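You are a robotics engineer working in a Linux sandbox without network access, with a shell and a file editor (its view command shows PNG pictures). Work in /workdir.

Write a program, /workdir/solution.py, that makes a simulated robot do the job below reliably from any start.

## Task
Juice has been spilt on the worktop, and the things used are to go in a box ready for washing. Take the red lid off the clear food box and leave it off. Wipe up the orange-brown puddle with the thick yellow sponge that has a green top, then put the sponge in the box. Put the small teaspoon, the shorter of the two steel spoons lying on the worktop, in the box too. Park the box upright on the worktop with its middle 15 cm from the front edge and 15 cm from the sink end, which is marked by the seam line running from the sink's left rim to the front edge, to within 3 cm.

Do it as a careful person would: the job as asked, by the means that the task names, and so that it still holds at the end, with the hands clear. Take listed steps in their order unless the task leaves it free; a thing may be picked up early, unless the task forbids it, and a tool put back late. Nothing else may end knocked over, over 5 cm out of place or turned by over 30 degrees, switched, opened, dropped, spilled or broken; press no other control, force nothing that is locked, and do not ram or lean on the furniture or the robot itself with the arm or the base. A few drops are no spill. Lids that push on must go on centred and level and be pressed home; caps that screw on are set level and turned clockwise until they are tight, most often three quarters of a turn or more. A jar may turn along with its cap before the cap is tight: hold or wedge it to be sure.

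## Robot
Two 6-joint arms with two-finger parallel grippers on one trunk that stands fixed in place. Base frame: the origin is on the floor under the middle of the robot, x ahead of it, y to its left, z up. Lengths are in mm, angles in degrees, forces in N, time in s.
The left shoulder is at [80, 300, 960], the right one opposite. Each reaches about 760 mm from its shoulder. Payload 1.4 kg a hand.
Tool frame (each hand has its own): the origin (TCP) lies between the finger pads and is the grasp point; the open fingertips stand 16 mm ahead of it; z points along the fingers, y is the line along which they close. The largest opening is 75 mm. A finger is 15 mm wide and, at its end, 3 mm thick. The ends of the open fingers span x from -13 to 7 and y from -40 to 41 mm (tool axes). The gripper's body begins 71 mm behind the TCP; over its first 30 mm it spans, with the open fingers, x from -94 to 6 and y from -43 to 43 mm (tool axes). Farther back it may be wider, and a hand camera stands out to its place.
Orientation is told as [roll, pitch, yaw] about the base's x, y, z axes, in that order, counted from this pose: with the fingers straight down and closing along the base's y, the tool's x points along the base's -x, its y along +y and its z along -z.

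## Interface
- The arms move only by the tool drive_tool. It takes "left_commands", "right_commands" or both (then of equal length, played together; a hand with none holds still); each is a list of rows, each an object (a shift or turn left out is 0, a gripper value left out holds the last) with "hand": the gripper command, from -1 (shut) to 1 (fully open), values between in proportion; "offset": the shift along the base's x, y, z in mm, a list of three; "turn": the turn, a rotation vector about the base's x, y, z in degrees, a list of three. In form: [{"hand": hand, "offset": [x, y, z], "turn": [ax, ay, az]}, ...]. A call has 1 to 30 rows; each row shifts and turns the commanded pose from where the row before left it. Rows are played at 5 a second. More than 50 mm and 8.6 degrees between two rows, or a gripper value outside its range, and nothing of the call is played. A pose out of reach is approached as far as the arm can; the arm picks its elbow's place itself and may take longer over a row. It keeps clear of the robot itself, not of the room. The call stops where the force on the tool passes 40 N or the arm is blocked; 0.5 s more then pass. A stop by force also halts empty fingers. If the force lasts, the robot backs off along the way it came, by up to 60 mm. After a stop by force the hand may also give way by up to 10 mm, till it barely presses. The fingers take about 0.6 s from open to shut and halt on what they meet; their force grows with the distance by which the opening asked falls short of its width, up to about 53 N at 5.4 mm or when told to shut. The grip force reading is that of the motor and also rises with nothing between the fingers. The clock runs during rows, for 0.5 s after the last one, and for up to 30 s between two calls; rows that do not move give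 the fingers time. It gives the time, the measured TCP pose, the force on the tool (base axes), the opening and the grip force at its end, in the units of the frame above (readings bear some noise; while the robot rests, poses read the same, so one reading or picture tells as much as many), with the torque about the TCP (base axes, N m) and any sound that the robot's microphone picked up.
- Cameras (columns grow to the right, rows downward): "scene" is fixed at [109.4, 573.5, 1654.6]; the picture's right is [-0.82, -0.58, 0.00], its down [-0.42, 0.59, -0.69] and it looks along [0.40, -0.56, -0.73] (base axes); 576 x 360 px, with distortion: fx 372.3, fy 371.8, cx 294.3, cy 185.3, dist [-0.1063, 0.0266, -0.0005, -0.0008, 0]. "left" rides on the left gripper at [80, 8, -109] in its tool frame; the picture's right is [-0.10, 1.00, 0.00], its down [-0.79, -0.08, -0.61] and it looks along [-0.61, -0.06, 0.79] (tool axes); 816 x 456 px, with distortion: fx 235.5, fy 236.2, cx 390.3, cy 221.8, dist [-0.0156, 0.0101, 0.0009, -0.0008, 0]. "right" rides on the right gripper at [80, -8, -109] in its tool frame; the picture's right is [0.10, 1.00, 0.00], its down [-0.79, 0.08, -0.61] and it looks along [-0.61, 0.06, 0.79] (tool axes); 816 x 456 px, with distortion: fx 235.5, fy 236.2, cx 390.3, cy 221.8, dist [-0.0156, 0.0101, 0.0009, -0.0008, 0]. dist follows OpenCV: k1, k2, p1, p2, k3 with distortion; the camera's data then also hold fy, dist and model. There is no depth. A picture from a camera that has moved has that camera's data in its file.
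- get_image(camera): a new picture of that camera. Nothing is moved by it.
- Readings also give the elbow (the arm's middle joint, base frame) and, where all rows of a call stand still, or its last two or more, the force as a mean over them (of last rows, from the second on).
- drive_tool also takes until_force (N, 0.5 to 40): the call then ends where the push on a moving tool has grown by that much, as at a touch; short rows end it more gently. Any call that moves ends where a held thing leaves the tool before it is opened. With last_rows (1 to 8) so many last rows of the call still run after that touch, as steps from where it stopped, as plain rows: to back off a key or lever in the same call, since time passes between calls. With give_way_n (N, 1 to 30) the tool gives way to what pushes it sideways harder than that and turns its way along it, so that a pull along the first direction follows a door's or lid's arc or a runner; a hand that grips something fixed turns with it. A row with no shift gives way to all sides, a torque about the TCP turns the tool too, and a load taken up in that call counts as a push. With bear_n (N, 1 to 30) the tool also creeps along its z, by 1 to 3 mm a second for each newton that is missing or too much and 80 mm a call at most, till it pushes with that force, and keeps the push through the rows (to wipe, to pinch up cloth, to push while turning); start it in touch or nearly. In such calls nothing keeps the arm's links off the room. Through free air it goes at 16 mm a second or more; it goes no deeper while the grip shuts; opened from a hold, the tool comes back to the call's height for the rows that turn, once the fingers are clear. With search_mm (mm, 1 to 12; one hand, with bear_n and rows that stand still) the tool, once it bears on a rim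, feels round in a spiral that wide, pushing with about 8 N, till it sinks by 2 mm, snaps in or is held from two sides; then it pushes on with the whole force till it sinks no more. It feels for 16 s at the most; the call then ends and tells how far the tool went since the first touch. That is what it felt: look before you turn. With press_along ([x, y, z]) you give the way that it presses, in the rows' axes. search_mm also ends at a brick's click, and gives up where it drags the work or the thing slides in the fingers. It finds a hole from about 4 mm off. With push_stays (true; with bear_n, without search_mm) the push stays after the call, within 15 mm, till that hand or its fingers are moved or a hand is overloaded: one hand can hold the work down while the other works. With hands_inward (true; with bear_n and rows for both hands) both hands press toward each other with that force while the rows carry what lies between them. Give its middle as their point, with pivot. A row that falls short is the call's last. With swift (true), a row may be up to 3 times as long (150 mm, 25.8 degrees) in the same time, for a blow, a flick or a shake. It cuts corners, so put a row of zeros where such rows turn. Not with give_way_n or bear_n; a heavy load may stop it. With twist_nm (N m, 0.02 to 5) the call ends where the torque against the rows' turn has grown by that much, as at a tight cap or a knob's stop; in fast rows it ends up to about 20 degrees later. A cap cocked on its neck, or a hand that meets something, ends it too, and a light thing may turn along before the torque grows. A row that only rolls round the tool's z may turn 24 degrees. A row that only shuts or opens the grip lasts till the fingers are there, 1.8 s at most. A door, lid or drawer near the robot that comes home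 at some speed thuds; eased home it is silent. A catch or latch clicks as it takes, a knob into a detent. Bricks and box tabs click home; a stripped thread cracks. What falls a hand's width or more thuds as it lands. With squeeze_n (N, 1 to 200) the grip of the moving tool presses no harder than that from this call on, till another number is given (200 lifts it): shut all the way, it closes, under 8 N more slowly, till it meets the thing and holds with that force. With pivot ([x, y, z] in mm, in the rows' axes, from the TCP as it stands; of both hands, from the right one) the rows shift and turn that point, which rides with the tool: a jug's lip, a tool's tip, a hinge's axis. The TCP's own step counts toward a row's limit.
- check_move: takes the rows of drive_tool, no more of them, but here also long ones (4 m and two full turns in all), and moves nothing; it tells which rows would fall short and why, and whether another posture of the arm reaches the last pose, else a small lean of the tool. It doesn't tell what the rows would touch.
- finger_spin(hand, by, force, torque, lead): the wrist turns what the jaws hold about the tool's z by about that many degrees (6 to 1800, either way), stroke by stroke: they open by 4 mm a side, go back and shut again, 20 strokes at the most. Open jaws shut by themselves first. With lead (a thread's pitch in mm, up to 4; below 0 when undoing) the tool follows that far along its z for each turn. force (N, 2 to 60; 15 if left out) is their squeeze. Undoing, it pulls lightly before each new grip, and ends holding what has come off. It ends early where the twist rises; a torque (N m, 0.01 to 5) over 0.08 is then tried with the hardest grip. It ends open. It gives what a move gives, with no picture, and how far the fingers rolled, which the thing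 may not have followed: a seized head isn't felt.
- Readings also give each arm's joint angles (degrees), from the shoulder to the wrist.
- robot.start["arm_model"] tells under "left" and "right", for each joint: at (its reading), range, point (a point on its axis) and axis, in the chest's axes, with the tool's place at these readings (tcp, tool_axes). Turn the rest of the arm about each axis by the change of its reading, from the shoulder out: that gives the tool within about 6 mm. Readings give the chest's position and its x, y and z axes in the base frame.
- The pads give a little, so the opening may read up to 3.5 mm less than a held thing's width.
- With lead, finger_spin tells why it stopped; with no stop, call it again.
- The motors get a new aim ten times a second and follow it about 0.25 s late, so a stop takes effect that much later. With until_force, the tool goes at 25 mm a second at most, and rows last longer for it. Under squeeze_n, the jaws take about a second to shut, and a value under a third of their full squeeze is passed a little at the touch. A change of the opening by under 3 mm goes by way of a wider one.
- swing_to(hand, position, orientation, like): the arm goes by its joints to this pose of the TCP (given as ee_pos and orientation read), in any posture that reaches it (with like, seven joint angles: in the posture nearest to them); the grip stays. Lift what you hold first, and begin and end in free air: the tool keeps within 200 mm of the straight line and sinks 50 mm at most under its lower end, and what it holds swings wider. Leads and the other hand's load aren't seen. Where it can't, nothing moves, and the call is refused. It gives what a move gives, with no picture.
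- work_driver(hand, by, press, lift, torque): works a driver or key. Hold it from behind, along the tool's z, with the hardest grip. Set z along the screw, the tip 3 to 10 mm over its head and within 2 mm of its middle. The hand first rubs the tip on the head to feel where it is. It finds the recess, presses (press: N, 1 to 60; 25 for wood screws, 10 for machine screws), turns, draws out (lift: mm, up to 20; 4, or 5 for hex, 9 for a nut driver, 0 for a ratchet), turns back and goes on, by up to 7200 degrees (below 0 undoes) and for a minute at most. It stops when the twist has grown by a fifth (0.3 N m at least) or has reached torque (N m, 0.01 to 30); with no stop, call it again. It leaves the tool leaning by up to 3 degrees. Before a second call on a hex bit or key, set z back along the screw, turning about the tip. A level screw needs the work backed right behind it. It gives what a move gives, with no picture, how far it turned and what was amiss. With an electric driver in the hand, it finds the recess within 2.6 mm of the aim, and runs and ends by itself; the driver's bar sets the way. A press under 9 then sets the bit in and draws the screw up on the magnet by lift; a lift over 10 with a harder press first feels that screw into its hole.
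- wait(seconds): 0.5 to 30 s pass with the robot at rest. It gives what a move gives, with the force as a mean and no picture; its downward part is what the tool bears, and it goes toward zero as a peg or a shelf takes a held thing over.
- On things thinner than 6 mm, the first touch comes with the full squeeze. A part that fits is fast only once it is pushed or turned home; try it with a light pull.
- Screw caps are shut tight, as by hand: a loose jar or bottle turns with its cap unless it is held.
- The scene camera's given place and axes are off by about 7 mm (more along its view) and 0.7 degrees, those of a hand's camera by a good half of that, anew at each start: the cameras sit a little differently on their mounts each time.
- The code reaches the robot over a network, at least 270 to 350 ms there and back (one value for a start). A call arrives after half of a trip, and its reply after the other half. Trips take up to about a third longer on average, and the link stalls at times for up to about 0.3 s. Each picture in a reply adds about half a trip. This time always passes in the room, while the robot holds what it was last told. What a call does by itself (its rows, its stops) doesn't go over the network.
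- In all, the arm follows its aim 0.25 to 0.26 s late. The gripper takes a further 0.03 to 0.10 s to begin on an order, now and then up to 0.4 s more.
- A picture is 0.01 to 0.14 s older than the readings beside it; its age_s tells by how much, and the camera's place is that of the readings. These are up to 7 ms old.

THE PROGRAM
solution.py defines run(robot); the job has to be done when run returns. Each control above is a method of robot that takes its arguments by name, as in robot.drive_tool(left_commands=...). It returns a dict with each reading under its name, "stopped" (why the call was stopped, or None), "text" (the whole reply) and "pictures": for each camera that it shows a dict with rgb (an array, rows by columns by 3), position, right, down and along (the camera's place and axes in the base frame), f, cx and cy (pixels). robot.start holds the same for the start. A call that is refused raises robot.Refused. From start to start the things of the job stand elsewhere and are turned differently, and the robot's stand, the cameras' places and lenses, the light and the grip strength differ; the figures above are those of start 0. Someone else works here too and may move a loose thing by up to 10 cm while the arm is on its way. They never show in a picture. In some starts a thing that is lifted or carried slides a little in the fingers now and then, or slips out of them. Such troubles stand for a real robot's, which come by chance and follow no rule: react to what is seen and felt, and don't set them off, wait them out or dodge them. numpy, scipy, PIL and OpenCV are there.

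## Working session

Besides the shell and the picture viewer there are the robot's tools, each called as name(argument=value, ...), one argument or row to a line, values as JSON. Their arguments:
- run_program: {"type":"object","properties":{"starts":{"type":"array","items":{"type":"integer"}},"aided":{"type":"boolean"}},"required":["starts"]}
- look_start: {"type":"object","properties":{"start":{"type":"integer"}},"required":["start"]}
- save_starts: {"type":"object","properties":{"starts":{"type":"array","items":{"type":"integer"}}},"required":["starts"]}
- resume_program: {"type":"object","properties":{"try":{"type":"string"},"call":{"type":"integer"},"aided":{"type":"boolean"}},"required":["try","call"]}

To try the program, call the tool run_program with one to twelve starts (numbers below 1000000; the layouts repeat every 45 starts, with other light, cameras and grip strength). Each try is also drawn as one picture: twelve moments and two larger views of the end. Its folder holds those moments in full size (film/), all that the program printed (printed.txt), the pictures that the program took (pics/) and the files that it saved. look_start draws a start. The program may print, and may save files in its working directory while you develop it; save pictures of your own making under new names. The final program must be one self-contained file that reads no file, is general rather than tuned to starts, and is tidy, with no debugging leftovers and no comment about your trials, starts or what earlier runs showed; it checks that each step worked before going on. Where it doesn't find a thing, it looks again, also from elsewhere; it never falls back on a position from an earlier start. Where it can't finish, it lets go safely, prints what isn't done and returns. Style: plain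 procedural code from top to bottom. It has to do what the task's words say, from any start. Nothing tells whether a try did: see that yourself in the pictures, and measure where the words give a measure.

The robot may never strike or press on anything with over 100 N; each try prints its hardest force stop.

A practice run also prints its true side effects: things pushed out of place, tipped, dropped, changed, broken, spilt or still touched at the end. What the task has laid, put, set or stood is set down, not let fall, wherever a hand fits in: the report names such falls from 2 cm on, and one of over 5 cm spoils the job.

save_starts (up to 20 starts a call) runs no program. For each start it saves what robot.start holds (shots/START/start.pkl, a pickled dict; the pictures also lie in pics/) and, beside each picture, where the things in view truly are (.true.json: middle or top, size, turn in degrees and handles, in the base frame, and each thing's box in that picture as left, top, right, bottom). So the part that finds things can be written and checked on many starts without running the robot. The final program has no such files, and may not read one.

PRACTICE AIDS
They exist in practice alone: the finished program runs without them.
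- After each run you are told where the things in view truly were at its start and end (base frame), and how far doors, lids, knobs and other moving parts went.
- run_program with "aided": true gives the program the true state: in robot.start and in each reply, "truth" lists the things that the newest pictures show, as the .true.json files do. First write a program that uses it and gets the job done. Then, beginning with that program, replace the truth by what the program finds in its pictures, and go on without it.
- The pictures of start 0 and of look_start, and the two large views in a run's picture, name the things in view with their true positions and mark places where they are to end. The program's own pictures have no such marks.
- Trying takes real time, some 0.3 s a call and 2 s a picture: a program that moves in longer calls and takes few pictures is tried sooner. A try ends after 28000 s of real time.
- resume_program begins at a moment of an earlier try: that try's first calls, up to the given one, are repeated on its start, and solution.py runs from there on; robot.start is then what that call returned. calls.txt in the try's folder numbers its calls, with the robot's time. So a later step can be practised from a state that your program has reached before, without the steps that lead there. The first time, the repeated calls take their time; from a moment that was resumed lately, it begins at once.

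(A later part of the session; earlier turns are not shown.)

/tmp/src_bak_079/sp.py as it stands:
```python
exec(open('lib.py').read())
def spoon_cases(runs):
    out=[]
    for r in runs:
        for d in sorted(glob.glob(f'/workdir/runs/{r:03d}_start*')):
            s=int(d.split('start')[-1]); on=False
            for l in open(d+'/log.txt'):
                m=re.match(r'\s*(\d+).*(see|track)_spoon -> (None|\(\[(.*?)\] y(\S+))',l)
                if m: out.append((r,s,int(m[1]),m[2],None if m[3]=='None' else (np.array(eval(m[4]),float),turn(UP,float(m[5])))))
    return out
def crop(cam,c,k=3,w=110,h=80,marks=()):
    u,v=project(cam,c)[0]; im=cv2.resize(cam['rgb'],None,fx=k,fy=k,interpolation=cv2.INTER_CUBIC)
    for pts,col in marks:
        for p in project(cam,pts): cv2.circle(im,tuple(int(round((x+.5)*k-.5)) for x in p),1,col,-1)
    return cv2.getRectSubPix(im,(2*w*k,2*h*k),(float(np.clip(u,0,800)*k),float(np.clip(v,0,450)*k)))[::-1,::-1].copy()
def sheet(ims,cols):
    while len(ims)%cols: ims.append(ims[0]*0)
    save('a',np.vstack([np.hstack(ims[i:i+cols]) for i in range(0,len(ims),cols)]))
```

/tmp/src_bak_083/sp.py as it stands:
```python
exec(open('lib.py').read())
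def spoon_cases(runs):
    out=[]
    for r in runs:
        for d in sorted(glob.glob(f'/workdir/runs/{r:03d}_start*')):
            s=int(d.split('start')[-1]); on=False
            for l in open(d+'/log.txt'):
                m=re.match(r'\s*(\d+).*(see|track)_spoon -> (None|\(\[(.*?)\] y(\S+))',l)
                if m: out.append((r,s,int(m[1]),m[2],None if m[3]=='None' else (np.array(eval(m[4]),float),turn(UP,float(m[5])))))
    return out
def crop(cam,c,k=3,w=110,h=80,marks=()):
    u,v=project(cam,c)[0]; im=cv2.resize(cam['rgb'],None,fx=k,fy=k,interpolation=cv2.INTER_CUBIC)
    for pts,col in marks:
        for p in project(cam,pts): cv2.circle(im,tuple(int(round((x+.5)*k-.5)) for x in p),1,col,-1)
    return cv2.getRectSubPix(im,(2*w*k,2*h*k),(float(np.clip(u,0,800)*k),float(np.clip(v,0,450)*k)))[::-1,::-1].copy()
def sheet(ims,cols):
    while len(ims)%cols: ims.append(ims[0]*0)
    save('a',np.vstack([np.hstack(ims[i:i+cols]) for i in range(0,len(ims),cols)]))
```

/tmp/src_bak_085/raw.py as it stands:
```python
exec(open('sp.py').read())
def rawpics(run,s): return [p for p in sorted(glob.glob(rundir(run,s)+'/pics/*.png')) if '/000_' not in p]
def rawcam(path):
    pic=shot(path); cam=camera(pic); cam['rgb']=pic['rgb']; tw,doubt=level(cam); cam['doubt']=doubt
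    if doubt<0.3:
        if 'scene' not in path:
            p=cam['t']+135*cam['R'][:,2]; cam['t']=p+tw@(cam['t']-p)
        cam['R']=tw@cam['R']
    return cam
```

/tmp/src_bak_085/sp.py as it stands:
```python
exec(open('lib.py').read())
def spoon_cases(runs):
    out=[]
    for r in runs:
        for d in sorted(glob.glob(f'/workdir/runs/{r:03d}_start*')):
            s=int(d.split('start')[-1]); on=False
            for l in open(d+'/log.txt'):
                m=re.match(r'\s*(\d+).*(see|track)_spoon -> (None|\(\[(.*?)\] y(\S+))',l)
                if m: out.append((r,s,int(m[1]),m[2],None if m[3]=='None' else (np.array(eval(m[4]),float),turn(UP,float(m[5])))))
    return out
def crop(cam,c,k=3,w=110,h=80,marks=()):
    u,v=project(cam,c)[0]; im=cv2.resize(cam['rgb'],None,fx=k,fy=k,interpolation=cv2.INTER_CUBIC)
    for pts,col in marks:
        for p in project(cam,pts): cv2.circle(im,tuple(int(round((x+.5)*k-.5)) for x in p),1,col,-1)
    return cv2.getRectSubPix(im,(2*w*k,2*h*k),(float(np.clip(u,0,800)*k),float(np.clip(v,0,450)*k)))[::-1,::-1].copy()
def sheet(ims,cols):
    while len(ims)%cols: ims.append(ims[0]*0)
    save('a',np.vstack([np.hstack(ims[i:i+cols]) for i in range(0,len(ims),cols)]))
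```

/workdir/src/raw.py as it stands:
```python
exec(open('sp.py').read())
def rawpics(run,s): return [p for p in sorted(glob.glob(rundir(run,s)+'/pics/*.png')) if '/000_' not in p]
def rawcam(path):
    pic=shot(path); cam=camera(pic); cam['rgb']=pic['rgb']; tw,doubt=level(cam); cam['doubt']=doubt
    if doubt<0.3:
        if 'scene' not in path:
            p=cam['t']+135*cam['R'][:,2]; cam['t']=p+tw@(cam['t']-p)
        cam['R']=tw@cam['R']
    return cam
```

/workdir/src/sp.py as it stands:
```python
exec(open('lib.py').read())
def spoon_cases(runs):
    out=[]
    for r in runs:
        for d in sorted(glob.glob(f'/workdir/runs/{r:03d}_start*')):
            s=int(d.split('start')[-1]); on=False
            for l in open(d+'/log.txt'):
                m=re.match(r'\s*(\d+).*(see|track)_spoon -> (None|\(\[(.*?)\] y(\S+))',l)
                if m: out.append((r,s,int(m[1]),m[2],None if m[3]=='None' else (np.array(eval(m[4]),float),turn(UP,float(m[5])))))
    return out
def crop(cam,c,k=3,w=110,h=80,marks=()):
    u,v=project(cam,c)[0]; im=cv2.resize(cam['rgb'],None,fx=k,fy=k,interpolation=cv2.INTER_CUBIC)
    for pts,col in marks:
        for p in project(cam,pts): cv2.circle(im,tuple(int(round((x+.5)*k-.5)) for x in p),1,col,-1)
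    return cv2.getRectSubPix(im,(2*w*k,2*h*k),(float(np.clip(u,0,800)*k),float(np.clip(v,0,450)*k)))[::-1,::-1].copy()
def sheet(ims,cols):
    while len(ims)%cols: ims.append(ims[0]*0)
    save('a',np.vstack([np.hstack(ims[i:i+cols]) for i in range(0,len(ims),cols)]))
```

run_program(
  starts=[3012,3013,3014,3015,3016,3017,3018,3019,3020,3021,3022,3023],
  aided=false,
)

```text
start 3012: the program ran to its end; ended at 433 s after 258 calls; force stops 0; side effects: none; picture: runs/086_start3012/film.png
truly, at the start (base frame, mm): food box middle [520.0, 100.0, 930.0], turned 0.0 degrees; sponge middle [665.0, -162.0, 916.0]; teaspoon middle [636.0, 278.0, 907.0], turned 141.0 degrees; worktop top [660.0, 570.0, 900.0], turned -90.0 degrees; scouring pad middle [430.0, 450.0, 905.0]; lid middle [520.0, 100.0, 959.0], turned 0.0 degrees; top kitchen drawer middle [522.0, 135.0, 777.0], slid to 0.0 (shut 0.0, open 475.0); plain spoon middle [656.0, 492.0, 905.0], turned -2.0 degrees
truly, at the end (base frame, mm): food box middle [436.0, -69.0, 930.0], turned 10.0 degrees; sponge middle [427.0, -70.0, 920.0]; teaspoon middle [436.0, -66.0, 941.0], turned -157.0 degrees; worktop top [660.0, 570.0, 900.0], turned -90.0 degrees; scouring pad middle [430.0, 450.0, 905.0]; lid middle [397.0, 586.0, 913.0], turned -4.0 degrees; plain spoon middle [656.0, 492.0, 905.0], turned -2.0 degrees; mug middle [410.0, 734.0, 954.0], turned -90.0 degrees; side plate middle [660.0, 650.0, 910.0], turned -60.0 degrees; bowl middle [741.0, -515.0, 882.0], turned -90.0 degrees; top kitchen drawer middle [522.0, 135.0, 777.0], slid to 0.0 (shut 0.0, open 475.0); small whisk middle [763.0, -378.0, 845.0], turned 84.0 degrees; patterned fork middle [739.0, -361.0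, 833.0], turned 47.0 degrees; bowl middle [741.0, -515.0, 854.0], turned -90.0 degrees; slim teaspoon middle [731.0, -324.0, 826.0], turned 1.0 degrees; slim teaspoon middle [732.0, -333.0, 826.0], turned 12.0 degrees
truly, parts that move: top kitchen drawer slides from 0 (shut) to 475 (open) mm: 0 at the start, 0 to 0 on the way, 0 at the end; second kitchen drawer slides from 0 (shut) to 475 (open) mm: 0 at the start, 0 to 0 on the way, 0 at the end; right pan cupboard door turns from 0 (shut) to 108 (open) degrees: 0 at the start, 0 to 0 on the way, 0 at the end; spray bottle trigger turns from 0 (shut) to 20 (open) degrees: -0 at the start, -0 to -0 on the way, -0 at the end

start 3013: the program ran to its end; ended at 393 s after 236 calls; force stops 0; side effects: none; picture: runs/086_start3013/film.png
truly, at the start (base frame, mm): food box middle [520.0, 50.0, 930.0], turned 0.0 degrees; sponge middle [624.0, -202.0, 916.0]; teaspoon middle [452.0, 156.0, 907.0], turned -31.0 degrees; worktop top [660.0, 520.0, 900.0], turned -90.0 degrees; scouring pad middle [430.0, 400.0, 905.0]; lid middle [520.0, 50.0, 959.0], turned 0.0 degrees; top kitchen drawer middle [522.0, 85.0, 777.0], slid to 0.0 (shut 0.0, open 475.0); mug middle [410.0, 684.0, 954.0], turned -90.0 degrees; plain spoon middle [656.0, 442.0, 905.0], turned -2.0 degrees
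truly, at the end (base frame, mm): food box middle [439.0, -119.0, 930.0], turned 10.0 degrees; sponge middle [438.0, -119.0, 920.0]; teaspoon middle [440.0, -123.0, 941.0], turned 10.0 degrees; scouring pad middle [430.0, 400.0, 905.0]; patterned fork middle [739.0, -411.0, 833.0], turned 47.0 degrees; small whisk middle [763.0, -428.0, 845.0], turned 84.0 degrees; slim teaspoon middle [731.0, -374.0, 826.0], turned 1.0 degrees; slim teaspoon middle [732.0, -383.0, 826.0], turned 12.0 degrees; bowl middle [741.0, -565.0, 882.0], turned -90.0 degrees
truly, parts that move: top kitchen drawer slides from 0 (shut) to 475 (open) mm: 0 at the start, 0 to 0 on the way, 0 at the end; second kitchen drawer slides from 0 (shut) to 475 (open) mm: 0 at the start, 0 to 0 on the way, 0 at the end; spray bottle trigger turns from 0 (shut) to 20 (open) degrees: -0 at the start, -0 to -0 on the way, -0 at the end

start 3014: the program ran to its end; ended at 410 s after 244 calls; force stops 0; side effects: none; picture: runs/086_start3014/film.png
truly, at the start (base frame, mm): food box middle [570.0, 50.0, 930.0], turned 0.0 degrees; sponge middle [640.0, -194.0, 916.0]; teaspoon middle [607.0, 198.0, 907.0], turned 28.0 degrees; worktop top [710.0, 520.0, 900.0], turned -90.0 degrees; scouring pad middle [480.0, 400.0, 905.0]; top kitchen drawer middle [572.0, 85.0, 777.0], slid to 0.0 (shut 0.0, open 475.0); lid middle [570.0, 50.0, 959.0], turned 0.0 degrees; second kitchen drawer middle [572.0, 85.0, 634.0], slid to 0.0 (shut 0.0, open 475.0)
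truly, at the end (base frame, mm): food box middle [488.0, -119.0, 930.0], turned 10.0 degrees; sponge middle [495.0, -118.0, 920.0]; teaspoon middle [485.0, -115.0, 941.0], turned 17.0 degrees; scouring pad middle [480.0, 400.0, 905.0]; plain spoon middle [706.0, 442.0, 905.0], turned -2.0 degrees
truly, parts that move: top kitchen drawer slides from 0 (shut) to 475 (open) mm: 0 at the start, 0 to 0 on the way, 0 at the end; second kitchen drawer slides from 0 (shut) to 475 (open) mm: 0 at the start, 0 to 0 on the way, 0 at the end; third kitchen drawer slides from 0 (shut) to 475 (open) mm: 0 at the start, 0 to 0 on the way, 0 at the end

start 3015: the program ran to its end; ended at 435 s after 264 calls; force stops 0; side effects: none; picture: runs/086_start3015/film.png
truly, at the start (base frame, mm): food box middle [620.0, 50.0, 930.0], turned 0.0 degrees; sponge middle [670.0, -160.0, 916.0]; teaspoon middle [616.0, 291.0, 907.0], turned 78.0 degrees; worktop top [760.0, 520.0, 900.0], turned -90.0 degrees; scouring pad middle [530.0, 400.0, 905.0]; top kitchen drawer middle [622.0, 85.0, 777.0], slid to 0.0 (shut 0.0, open 475.0); lid middle [620.0, 50.0, 959.0], turned 0.0 degrees; mug middle [510.0, 684.0, 954.0], turned -90.0 degrees
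truly, at the end (base frame, mm): food box middle [537.0, -121.0, 930.0], turned 10.0 degrees; sponge middle [530.0, -122.0, 920.0]; teaspoon middle [536.0, -116.0, 942.0], turned 16.0 degrees; worktop top [760.0, 520.0, 900.0], turned -90.0 degrees; scouring pad middle [532.0, 401.0, 905.0]; lid middle [524.0, 556.0, 913.0], turned -5.0 degrees; plain spoon middle [756.0, 442.0, 905.0], turned -2.0 degrees
truly, parts that move: top kitchen drawer slides from 0 (shut) to 475 (open) mm: 0 at the start, 0 to 0 on the way, 0 at the end; second kitchen drawer slides from 0 (shut) to 475 (open) mm: 0 at the start, 0 to 0 on the way, 0 at the end; right pan cupboard door turns from 0 (shut) to 108 (open) degrees: 0 at the start, 0 to 0 on the way, 0 at the end

start 3016: the program ran to its end; ended at 408 s after 250 calls; force stops 0; side effects: none; picture: runs/086_start3016/film.png
truly, at the start (base frame, mm): food box middle [570.0, 50.0, 930.0], turned 0.0 degrees; sponge middle [671.0, -121.0, 916.0]; teaspoon middle [650.0, 316.0, 907.0], turned 122.0 degrees; worktop top [710.0, 520.0, 900.0], turned -90.0 degrees; scouring pad middle [480.0, 400.0, 905.0]; top kitchen drawer middle [572.0, 85.0, 777.0], slid to 0.0 (shut 0.0, open 475.0); lid middle [570.0, 50.0, 959.0], turned 0.0 degrees; second kitchen drawer middle [572.0, 85.0, 634.0], slid to 0.0 (shut 0.0, open 475.0)
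truly, at the end (base frame, mm): food box middle [489.0, -118.0, 930.0], turned 11.0 degrees; sponge middle [495.0, -117.0, 920.0]; teaspoon middle [484.0, -106.0, 942.0], turned -164.0 degrees; worktop top [710.0, 520.0, 900.0], turned -90.0 degrees; scouring pad middle [480.0, 400.0, 905.0]; lid middle [440.0, 543.0, 913.0], turned -2.0 degrees; mug middle [460.0, 684.0, 954.0], turned -90.0 degrees; plain spoon middle [706.0, 442.0, 905.0], turned -2.0 degrees; side plate middle [710.0, 600.0, 910.0], turned -60.0 degrees
truly, parts that move: top kitchen drawer slides from 0 (shut) to 475 (open) mm: 0 at the start, 0 to 0 on the way, 0 at the end; second kitchen drawer slides from 0 (shut) to 475 (open) mm: 0 at the start, 0 to 0 on the way, 0 at the end

start 3017: the program ran to its end; ended at 442 s after 261 calls; force stops 0; side effects: none; picture: runs/086_start3017/film.png
truly, at the start (base frame, mm): food box middle [570.0, 50.0, 930.0], turned 0.0 degrees; sponge middle [618.0, -191.0, 916.0]; teaspoon middle [692.0, 163.0, 907.0], turned -21.0 degrees; worktop top [710.0, 520.0, 900.0], turned -90.0 degrees; scouring pad middle [480.0, 400.0, 905.0]; top kitchen drawer middle [572.0, 85.0, 777.0], slid to 0.0 (shut 0.0, open 475.0); lid middle [570.0, 50.0, 959.0], turned 0.0 degrees; second kitchen drawer middle [572.0, 85.0, 634.0], slid to 0.0 (shut 0.0, open 475.0)
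truly, at the end (base frame, mm): food box middle [486.0, -118.0, 930.0], turned 10.0 degrees; sponge middle [486.0, -118.0, 920.0]; teaspoon middle [487.0, -119.0, 942.0], turned 8.0 degrees; scouring pad middle [480.0, 400.0, 905.0]
truly, parts that move: top kitchen drawer slides from 0 (shut) to 475 (open) mm: 0 at the start, 0 to 0 on the way, 0 at the end; second kitchen drawer slides from 0 (shut) to 475 (open) mm: 0 at the start, 0 to 0 on the way, 0 at the end; spray bottle trigger turns from 0 (shut) to 20 (open) degrees: -0 at the start, -0 to -0 on the way, -0 at the end; third kitchen drawer slides from 0 (shut) to 475 (open) mm: 0 at the start, 0 to 0 on the way, 0 at the end

start 3018: the program ran to its end; ended at 435 s after 261 calls; force stops 0; side effects: none; picture: runs/086_start3018/film.png
truly, at the start (base frame, mm): food box middle [570.0, 50.0, 930.0], turned 0.0 degrees; sponge middle [548.0, -238.0, 945.0]; teaspoon middle [692.0, 249.0, 907.0], turned -3.0 degrees; worktop top [710.0, 520.0, 900.0], turned -90.0 degrees; scouring pad middle [480.0, 400.0, 905.0]; top kitchen drawer middle [572.0, 85.0, 777.0], slid to 0.0 (shut 0.0, open 475.0); lid middle [570.0, 50.0, 959.0], turned 0.0 degrees; second kitchen drawer middle [572.0, 85.0, 634.0], slid to 0.0 (shut 0.0, open 475.0)
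truly, at the end (base frame, mm): food box middle [444.0, 62.0, 930.0], turned 22.0 degrees; sponge middle [556.0, -222.0, 931.0]; teaspoon middle [692.0, 249.0, 907.0], turned -3.0 degrees; worktop top [710.0, 520.0, 900.0], turned -90.0 degrees; scouring pad middle [480.0, 400.0, 905.0]; lid middle [415.0, 521.0, 913.0], turned 3.0 degrees; mug middle [460.0, 684.0, 954.0], turned -90.0 degrees; plain spoon middle [706.0, 442.0, 905.0], turned -2.0 degrees; side plate middle [710.0, 600.0, 910.0], turned -60.0 degrees
truly, parts that move: top kitchen drawer slides from 0 (shut) to 475 (open) mm: 0 at the start, 0 to 0 on the way, 0 at the end; second kitchen drawer slides from 0 (shut) to 475 (open) mm: 0 at the start, 0 to 0 on the way, 0 at the end
Stopped: the sponge could not be picked up
Not done: wipe up the puddle; put the sponge in the box; put the teaspoon in the box; park the box

start 3019: the program ran to its end; ended at 466 s after 266 calls; force stops 0; side effects: none; picture: runs/086_start3019/film.png
truly, at the start (base frame, mm): food box middle [570.0, 100.0, 930.0], turned 0.0 degrees; sponge middle [632.0, -53.0, 916.0]; teaspoon middle [545.0, 252.0, 907.0], turned 81.0 degrees; worktop top [710.0, 570.0, 900.0], turned -90.0 degrees; scouring pad middle [480.0, 450.0, 905.0]; top kitchen drawer middle [572.0, 135.0, 777.0], slid to 0.0 (shut 0.0, open 475.0); lid middle [570.0, 100.0, 959.0], turned 0.0 degrees; second kitchen drawer middle [572.0, 135.0, 634.0], slid to 0.0 (shut 0.0, open 475.0)
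truly, at the end (base frame, mm): food box middle [488.0, -70.0, 930.0], turned 11.0 degrees; sponge middle [485.0, -72.0, 920.0]; teaspoon middle [482.0, -61.0, 945.0], turned 24.0 degrees; worktop top [710.0, 570.0, 900.0], turned -90.0 degrees; scouring pad middle [480.0, 450.0, 905.0]; lid middle [437.0, 597.0, 913.0], turned -3.0 degrees; mug middle [460.0, 734.0, 954.0], turned -90.0 degrees; plain spoon middle [706.0, 492.0, 905.0], turned -2.0 degrees; side plate middle [710.0, 650.0, 910.0], turned -60.0 degrees
truly, parts that move: top kitchen drawer slides from 0 (shut) to 475 (open) mm: 0 at the start, 0 to 0 on the way, 0 at the end; second kitchen drawer slides from 0 (shut) to 475 (open) mm: 0 at the start, 0 to 0 on the way, 0 at the end; right pan cupboard door turns from 0 (shut) to 108 (open) degrees: 0 at the start, 0 to 0 on the way, 0 at the end; third kitchen drawer slides from 0 (shut) to 475 (open) mm: 0 at the start, 0 to 0 on the way, 0 at the end

start 3020: the program ran to its end; ended at 490 s after 302 calls; force stops 0; side effects: none; picture: runs/086_start3020/film.png
truly, at the start (base frame, mm): food box middle [520.0, 0.0, 930.0], turned 0.0 degrees; sponge middle [656.0, -130.0, 916.0]; teaspoon middle [664.0, 199.0, 907.0], turned -90.0 degrees; worktop top [660.0, 470.0, 900.0], turned -90.0 degrees; scouring pad middle [430.0, 350.0, 905.0]; mug middle [410.0, 634.0, 954.0], turned -90.0 degrees; lid middle [520.0, 0.0, 959.0], turned 0.0 degrees; plain spoon middle [656.0, 392.0, 905.0], turned -2.0 degrees; top kitchen drawer middle [522.0, 35.0, 777.0], slid to 0.0 (shut 0.0, open 475.0)
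truly, at the end (base frame, mm): food box middle [434.0, -175.0, 930.0], turned 10.0 degrees; sponge middle [434.0, -176.0, 920.0]; teaspoon middle [431.0, -185.0, 942.0], turned -6.0 degrees; worktop top [660.0, 470.0, 900.0], turned -90.0 degrees; scouring pad middle [432.0, 350.0, 905.0]; lid middle [425.0, 500.0, 913.0], turned -6.0 degrees; mug middle [410.0, 634.0, 954.0], turned -90.0 degrees; plain spoon middle [656.0, 392.0, 905.0], turned -2.0 degrees; side plate middle [660.0, 550.0, 910.0], turned -60.0 degrees; slim teaspoon middle [731.0, -424.0, 826.0], turned 1.0 degrees; patterned fork middle [739.0, -461.0, 833.0], turned 47.0 degrees; slim teaspoon middle [732.0, -433.0, 826.0], turned 12.0 degrees
truly, parts that move: top kitchen drawer slides from 0 (shut) to 475 (open) mm: 0 at the start, 0 to 0 on the way, 0 at the end; second kitchen drawer slides from 0 (shut) to 475 (open) mm: 0 at the start, 0 to 0 on the way, 0 at the end; right pan cupboard door turns from 0 (shut) to 108 (open) degrees: 0 at the start, 0 to 0 on the way, 0 at the end; spray bottle trigger turns from 0 (shut) to 20 (open) degrees: -0 at the start, -0 to -0 on the way, -0 at the end

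start 3021: the program ran to its end; ended at 502 s after 296 calls; force stops 0; side effects: none; picture: runs/086_start3021/film.png
truly, at the start (base frame, mm): food box middle [570.0, 0.0, 930.0], turned 0.0 degrees; sponge middle [695.0, -168.0, 916.0]; teaspoon middle [688.0, 148.0, 907.0], turned 72.0 degrees; worktop top [710.0, 470.0, 900.0], turned -90.0 degrees; scouring pad middle [480.0, 350.0, 905.0]; top kitchen drawer middle [572.0, 35.0, 777.0], slid to 0.0 (shut 0.0, open 475.0); lid middle [570.0, 0.0, 959.0], turned 0.0 degrees; second kitchen drawer middle [572.0, 35.0, 634.0], slid to 0.0 (shut 0.0, open 475.0)
truly, at the end (base frame, mm): food box middle [490.0, -172.0, 930.0], turned 10.0 degrees; sponge middle [487.0, -172.0, 920.0]; teaspoon middle [483.0, -166.0, 942.0], turned 30.0 degrees; scouring pad middle [480.0, 350.0, 905.0]
truly, parts that move: top kitchen drawer slides from 0 (shut) to 475 (open) mm: 0 at the start, 0 to 0 on the way, 0 at the end; second kitchen drawer slides from 0 (shut) to 475 (open) mm: 0 at the start, 0 to 0 on the way, 0 at the end; spray bottle trigger turns from 0 (shut) to 20 (open) degrees: -0 at the start, -0 to -0 on the way, -0 at the end; third kitchen drawer slides from 0 (shut) to 475 (open) mm: 0 at the start, 0 to 0 on the way, 0 at the end

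start 3022: the program ran to its end; ended at 395 s after 240 calls; force stops 0; side effects: none; picture: runs/086_start3022/film.png
truly, at the start (base frame, mm): food box middle [520.0, 0.0, 930.0], turned 0.0 degrees; sponge middle [586.0, -131.0, 916.0]; teaspoon middle [678.0, 160.0, 907.0], turned -77.0 degrees; worktop top [660.0, 470.0, 900.0], turned -90.0 degrees; scouring pad middle [430.0, 350.0, 905.0]; mug middle [410.0, 634.0, 954.0], turned -90.0 degrees; lid middle [520.0, 0.0, 959.0], turned 0.0 degrees; plain spoon middle [656.0, 392.0, 905.0], turned -2.0 degrees; top kitchen drawer middle [522.0, 35.0, 777.0], slid to 0.0 (shut 0.0, open 475.0)
truly, at the end (base frame, mm): food box middle [439.0, -170.0, 930.0], turned 10.0 degrees; sponge middle [439.0, -170.0, 920.0]; teaspoon middle [438.0, -169.0, 942.0], turned 10.0 degrees; worktop top [660.0, 470.0, 900.0], turned -90.0 degrees; scouring pad middle [430.0, 350.0, 905.0]; lid middle [415.0, 501.0, 913.0], turned -3.0 degrees; mug middle [410.0, 634.0, 954.0], turned -90.0 degrees; plain spoon middle [656.0, 392.0, 905.0], turned -2.0 degrees; side plate middle [660.0, 550.0, 910.0], turned -60.0 degrees; slim teaspoon middle [731.0, -424.0, 826.0], turned 1.0 degrees; slim teaspoon middle [732.0, -433.0, 826.0], turned 12.0 degrees; patterned fork middle [739.0, -461.0, 833.0], turned 47.0 degrees; small whisk middle [763.0, -478.0, 845.0], turned 84.0 degrees
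truly, parts that move: top kitchen drawer slides from 0 (shut) to 475 (open) mm: 0 at the start, 0 to 0 on the way, 0 at the end; second kitchen drawer slides from 0 (shut) to 475 (open) mm: 0 at the start, 0 to 0 on the way, 0 at the end; spray bottle trigger turns from 0 (shut) to 20 (open) degrees: -0 at the start, -0 to -0 on the way, -0 at the end

start 3023: the program ran to its end; ended at 438 s after 265 calls; force stops 0; side effects: none; picture: runs/086_start3023/film.png
truly, at the start (base frame, mm): food box middle [620.0, 100.0, 930.0], turned 0.0 degrees; sponge middle [756.0, -51.0, 916.0]; teaspoon middle [729.0, 244.0, 907.0], turned 109.0 degrees; worktop top [760.0, 570.0, 900.0], turned -90.0 degrees; scouring pad middle [530.0, 450.0, 905.0]; top kitchen drawer middle [622.0, 135.0, 777.0], slid to 0.0 (shut 0.0, open 475.0); lid middle [620.0, 100.0, 959.0], turned 0.0 degrees; second kitchen drawer middle [622.0, 135.0, 634.0], slid to 0.0 (shut 0.0, open 475.0)
truly, at the end (base frame, mm): food box middle [543.0, -70.0, 930.0], turned 10.0 degrees; sponge middle [552.0, -70.0, 920.0]; teaspoon middle [541.0, -54.0, 942.0], turned -173.0 degrees; worktop top [760.0, 570.0, 900.0], turned -90.0 degrees; scouring pad middle [530.0, 450.0, 905.0]; lid middle [497.0, 608.0, 913.0], turned -2.0 degrees; plain spoon middle [756.0, 492.0, 905.0], turned -2.0 degrees
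truly, parts that move: top kitchen drawer slides from 0 (shut) to 475 (open) mm: 0 at the start, 0 to 0 on the way, 0 at the end; second kitchen drawer slides from 0 (shut) to 475 (open) mm: 0 at the start, 0 to 0 on the way, 0 at the end; right pan cupboard door turns from 0 (shut) to 108 (open) degrees: 0 at the start, 0 to 0 on the way, 0 at the end; third kitchen drawer slides from 0 (shut) to 475 (open) mm: 0 at the start, 0 to 0 on the way, 0 at the end
```

```bash
cd /workdir/src; python3 t65.py 86; cp ../v/a.png ../v/b.png; sed -n '/^def topple_sponge/,/^def wipe(/p' d_job.py; sed -n '/^def drag/,/^def /p' d_job.py
```

```text
def topple_sponge(sponge):
    """Push a standing sponge over onto its yellow side."""
    way = -sponge[1][:, 2] * [1, 1, 0] / np.hypot(*sponge[1][:2, 2])
    height = np.max(SPONGE @ sponge[1][2]) * UP * 0.55
    stroke = [fingertip("right", sponge[0] + height + way * d, 70) for d in (-50, 30)]
    if travel("right", *stroke[0], 0):
        trace("right", stroke[1:], 8)


def sponge_hold(sponge):
    """A hold across the sponge's width that is within easy reach, if there is one."""
    inward = np.sign(bearing("right", sponge[0]) - yaw_of(sponge[1]))
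    for back, skew in ((0, 0), (-8, 0), (0, 6), (-8, 6), (0, 12), (-8, 12)):
        hold = np.array([back, 0, 10.0]), hand_axes(inward * skew, SPONGE_TILT)
        if reachable("right", *holding(sponge, hold, (-12, 0, 30)), 24) and lens_clear(*holding(sponge, hold)):
            return hold
    return None


def draw_sponge(sponge):
    """Drag the sponge by its near end toward the arm and off the sink's rim; the more crosswise, the less far."""
    azimuth = bearing("right", sponge[0])
    off = yaw_of(sponge[1]) - azimuth
    skew = np.sin(np.radians(off))
    touch = np.array([-26 * abs(skew), -12 * skew, 13])
    length = max(25 + 40 * abs(skew), min(apart(sponge[0], BASE["right"]) - 560, 160 - 150 * abs(skew)))
    shift = -length * heading(azimuth)
    shift[1] = max(shift[1], STATE["corner"][1] + 68 - (sponge[0] + sponge[1] @ touch)[1])
    drag("right", sponge, track_sponge, touch, 75, shift, -np.clip(off, -30, 30))
    return sponge[0] + shift


def take_sponge(spot):
    """Pick the sponge up; one that lies far off or crosswise is first drawn nearer, unless it sticks."""
    drawn_at = np.zeros(3)
    for attempt in range(9):
        put_back("right", 75)
        sponge = find("sponge", "right", see_sponge, spot)
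        spot = sponge[0]
        if slant(sponge[1]) > 25:
            topple_sponge(sponge)
            continue
        sponge = aligned("right", sponge)
        hold, off = sponge_hold(sponge), yaw_of(sponge[1]) - bearing("right", spot)
        if hold is None or (abs(off) > 45 and apart(spot, drawn_at) > 10):
            drawn_at, spot = spot, draw_sponge(sponge)
            continue
        sponge = close_in("right", sponge, track_sponge, hold, ((-35, 0, 65), (-12, 0, 30)), 75)
        if sponge is None or not move("right", *holding(sponge, hold, (-4, 0, 26)), 10, 2):
            continue
        if take_hold("right", sponge, hold, width=28):
            back_off("right", 50 * UP)
            if has_sponge() and sits_level(look("right")):
                return hold
    raise RuntimeError("the sponge could not be picked up")


def wipe(points):
def drag(side, place, track, spot, most, shift, swing):
    """Press a fingertip lightly on a spot of a thing, and shift and turn the thing with it."""
    p, axes = fingertip(side, place[0] + place[1] @ spot, most)
    hold = place[1].T @ (p - place[0]), place[1].T @ axes
    out = place[1].T @ heading(bearing(side, p))
    place = close_in(side, place, track, hold, (place[1].T @ UP * 70 - 40 * out, place[1].T @ UP * 22), 0)
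    if place:
        tip, axes = place[0] + place[1] @ spot, holding(place, hold)[1]
        stroke = [(tip + shift * s, turn(UP, swing * s) @ axes) for s in np.linspace(0, 1, 5)]
        stroke = [(p - 15 * axes[:, 2], axes) for p, axes in stroke]
        if trace(side, stroke[:1], 10, -2 * UP):
            trace(side, stroke[1:], 10, -2 * UP)
        trace(side, [(pose(side)[0] + 30 * UP, pose(side)[1])])


# ---------------------------------------------------------------- the lid

LID_PINCH = {edge: (np.array([-28.0, edge * 51, 0]), hand_axes(-edge * 37, 84, -90 * edge)) for edge in (1, -1)}
LID_SQUEEZE = {"left": (np.array([0, 63, 0.0]), hand_axes(-40, 75, -90)),
               "right": (np.array([0, -62, 6.0]), hand_axes(90, 50))}
LID_CARRY = (np.array([-40, -49, 2.0]), hand_axes(37, 80, 90))
LID_LAY = (np.array([-40, -49, 18.0]), hand_axes(37, 70, 90))
ROLL = 76   # how far the box is tipped while its lid is pulled loose


def lid_is_loose():
```

View /workdir/v/b.png

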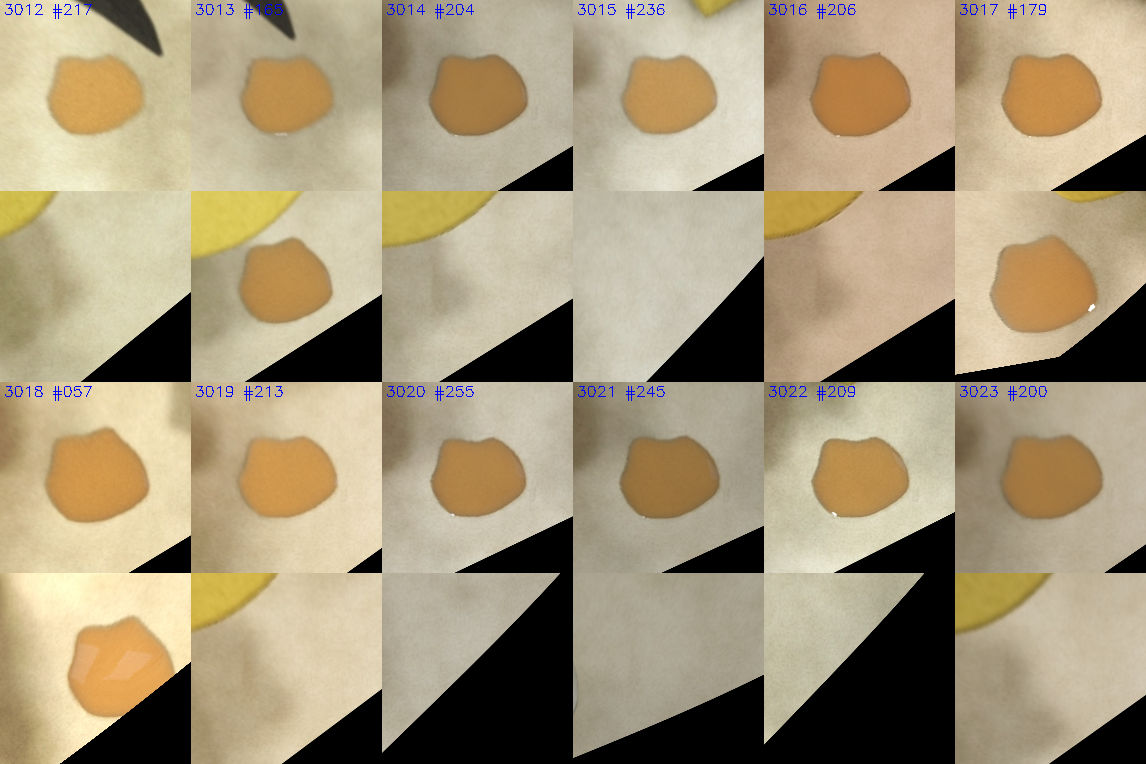

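View /workdir/runs/086_start3018/film.png

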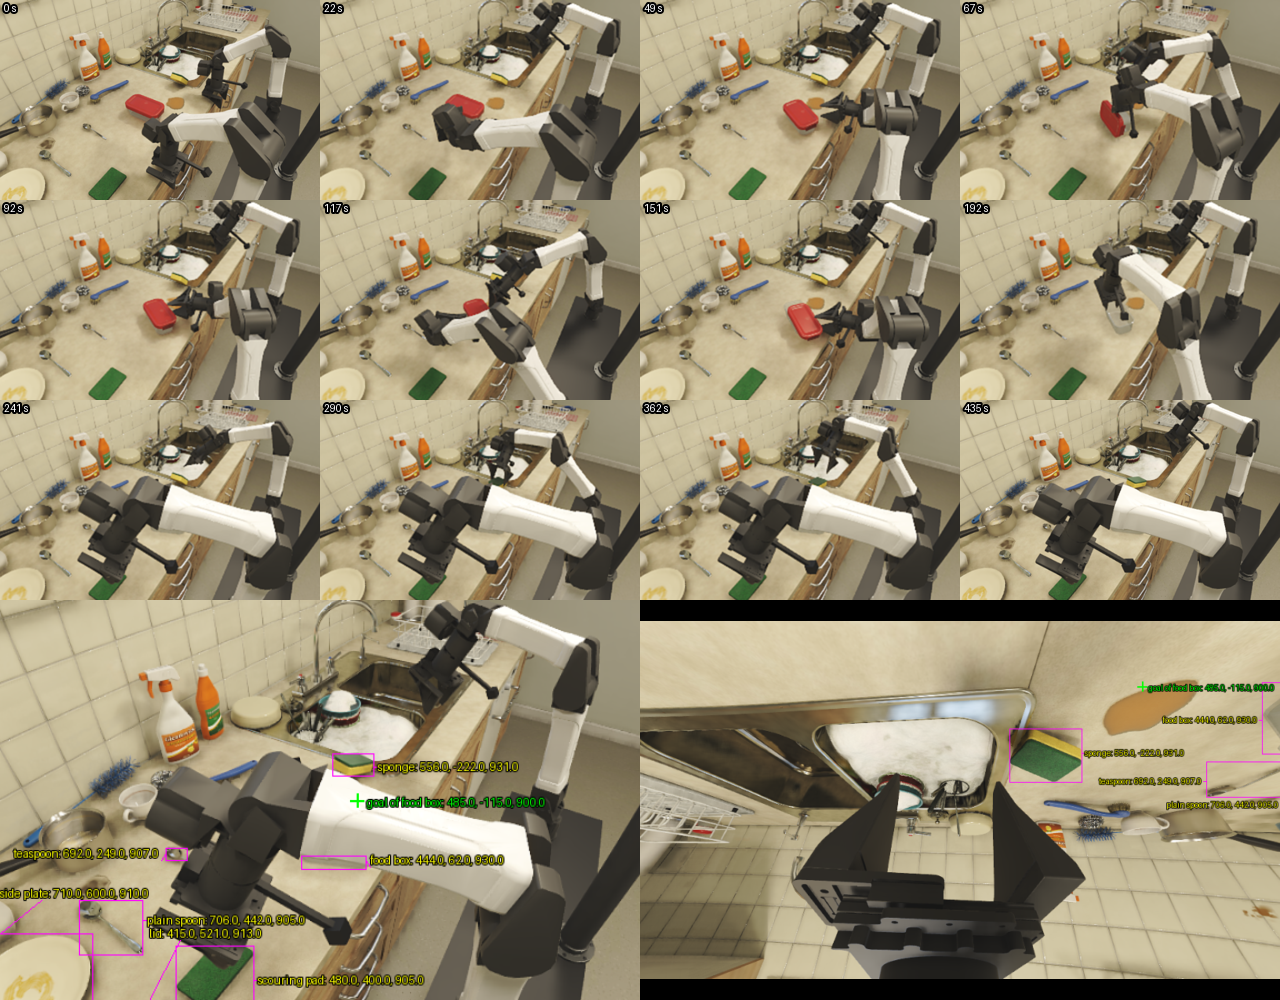

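```bash
cd /workdir/src; cat > t66.py <<'E'
exec(open('raw.py').read())
ims=[]
for s,n0 in ((3013,165),(3017,179),(3020,190),(3022,160)):
    P=[p for p in rawpics(86,s) if 'right' in p and int(p.split('/')[-1][:3])>=n0]
    P=P[:6] if s==3013 else P[1:7] if s==3017 else P[-14:][:0]
    for p in P:
        im=cv2.resize(cv2.cvtColor(cv2.imread(p),cv2.COLOR_BGR2RGB)[::-1,::-1],None,fx=.5,fy=.5,interpolation=cv2.INTER_AREA); cv2.putText(im,'%d #%s'%(s,p.split('/')[-1][:3]),(3,14),0,.5,(0,0,255),1); ims.append(im)
sheet(ims,4)
E
python3 t66.py; ls -t *.py | grep -v '^t[0-9]' | head -40; ls ../runs | grep -E "start(3|48|93|138|183|228)$"
```

```text
d_job.py
c_see.py
z_dbg.py
b_pic.py
raw.py
a_arm.py
sm.py
sh.py
lib.py
sp.py
ed.py
044_start3
051_start3
052_start3
055_start3
057_start3
058_start3
059_start3
060_start3
061_start3
062_start3
063_start3
079_start183
080_start183
081_start183
```

View /workdir/v/a.png

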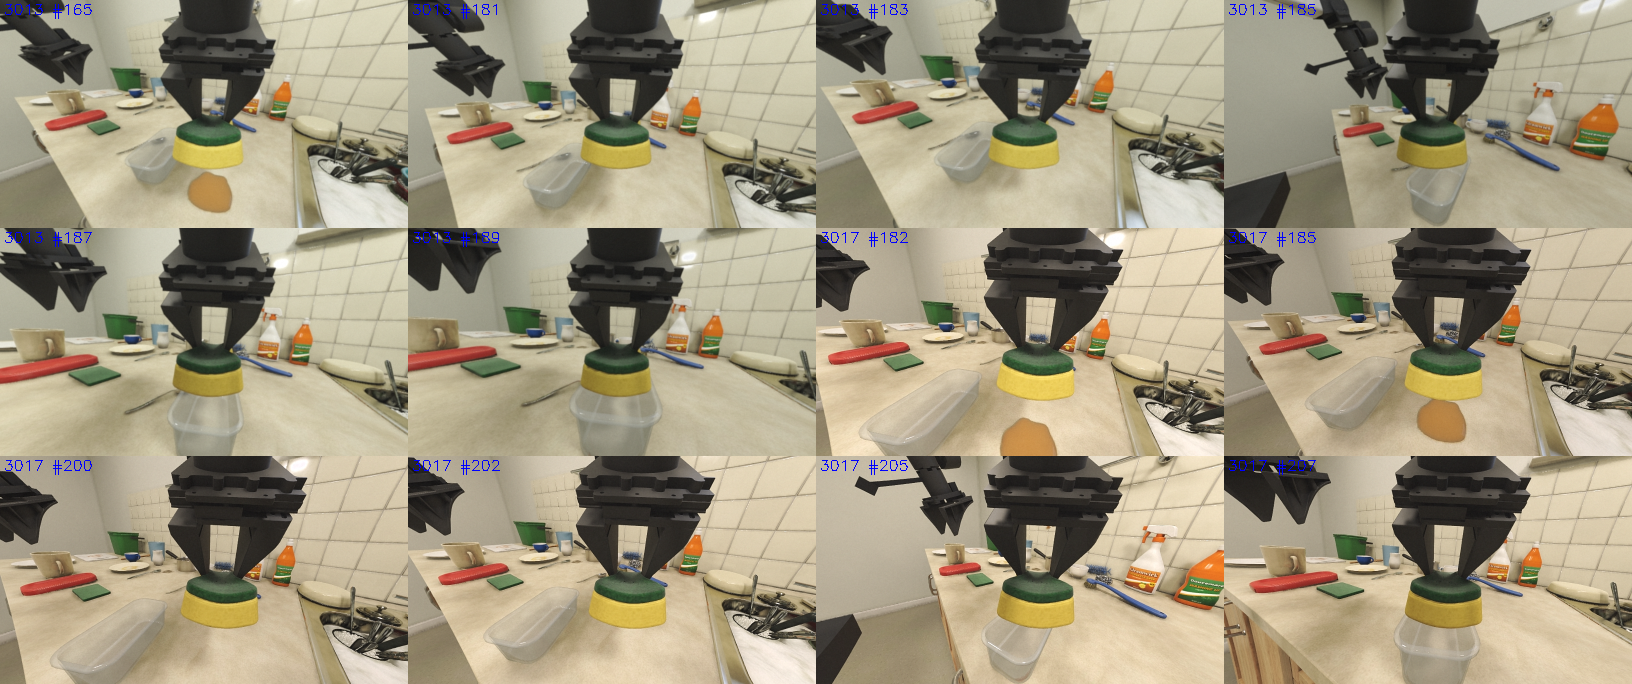

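```bash
cd /workdir; cmp solution.py /tmp/solution_085.py && echo same; grep -nE "#|open\(|pickle|truth|import |print\(" solution.py | cut -c1-170; python3 -m pyflakes solution.py 2>&1 | head; python3 - <<'E'
import ast,re
s=open('/workdir/solution.py').read(); t=ast.parse(s)
names=[n.name for n in t.body if isinstance(n,ast.FunctionDef)]+[x.id for n in t.body if isinstance(n,ast.Assign) for tg in n.targets for x in ast.walk(tg) if isinstance(x,ast.Name)]
print([n for n in names if len(re.findall(r'\b'+n+r'\b',s))<2])
E
sed -n '/^def run(robot)/,$p' solution.py
```

```text
same
7:import re
9:import cv2
10:import numpy as np
11:from scipy.ndimage import map_coordinates
12:from scipy.optimize import least_squares
13:from scipy.spatial.transform import Rotation
15:TOP = 900.0         # height of the worktop
16:CLEAR = TOP + 130   # height at which a hand passes over what stands on it
21:# ---------------------------------------------------------------- geometry
58:# ---------------------------------------------------------------- the arms
66:STICTION = np.array([0.18, 0.62, 0.5, 0.3, 0.37, 0.32])     # degrees by which each joint trails its aim
67:STIFFNESS = np.array([80.0, 80.0, 80.0, 11.0, 11.0, 11.0])  # N m per radian
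257:# ---------------------------------------------------------------- pictures
466:# ---------------------------------------------------------------- fitting shapes
576:# ---------------------------------------------------------------- finding things
888:# ---------------------------------------------------------------- handling things
971:# ---------------------------------------------------------------- the lid
978:ROLL = 76   # how far the box is tipped while its lid is pulled loose
1156:# ---------------------------------------------------------------- the box
1213:# ---------------------------------------------------------------- the sponge
1350:# ---------------------------------------------------------------- the teaspoon
1448:# ---------------------------------------------------------------- the job
1493:        print("Stopped:", trouble)
1494:        print("Not done:", "; ".join(to_do))
python3.13: No module named pyflakes
['run']
def run(robot):
    to_do = ["take the lid off", "wipe up the puddle", "put the sponge in the box", "put the teaspoon in the box",
             "park the box"]
    try:
        wake_up(robot)
        STATE["corner"] = find("seam", "right", see_marks, np.array([400.0, -230.0]))
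        puddle = find("puddle", "right", see_puddle, STATE["corner"] + [170, 170, 0])
        take_lid_off(puddle)
        to_do.pop(0)
        put_box("left", loading_place(puddle[1][:, 1].max() + 110), 20)
        rest("left")
        hold = wipe_puddle(puddle)
        to_do.pop(0)
        load_sponge(hold)
        to_do.pop(0)
        rest("right")
        load_spoon()
        to_do.pop(0)
        park_box()
        to_do.pop(0)
    except Exception as trouble:
        print("Stopped:", trouble)
        print("Not done:", "; ".join(to_do))
    let_go()
```

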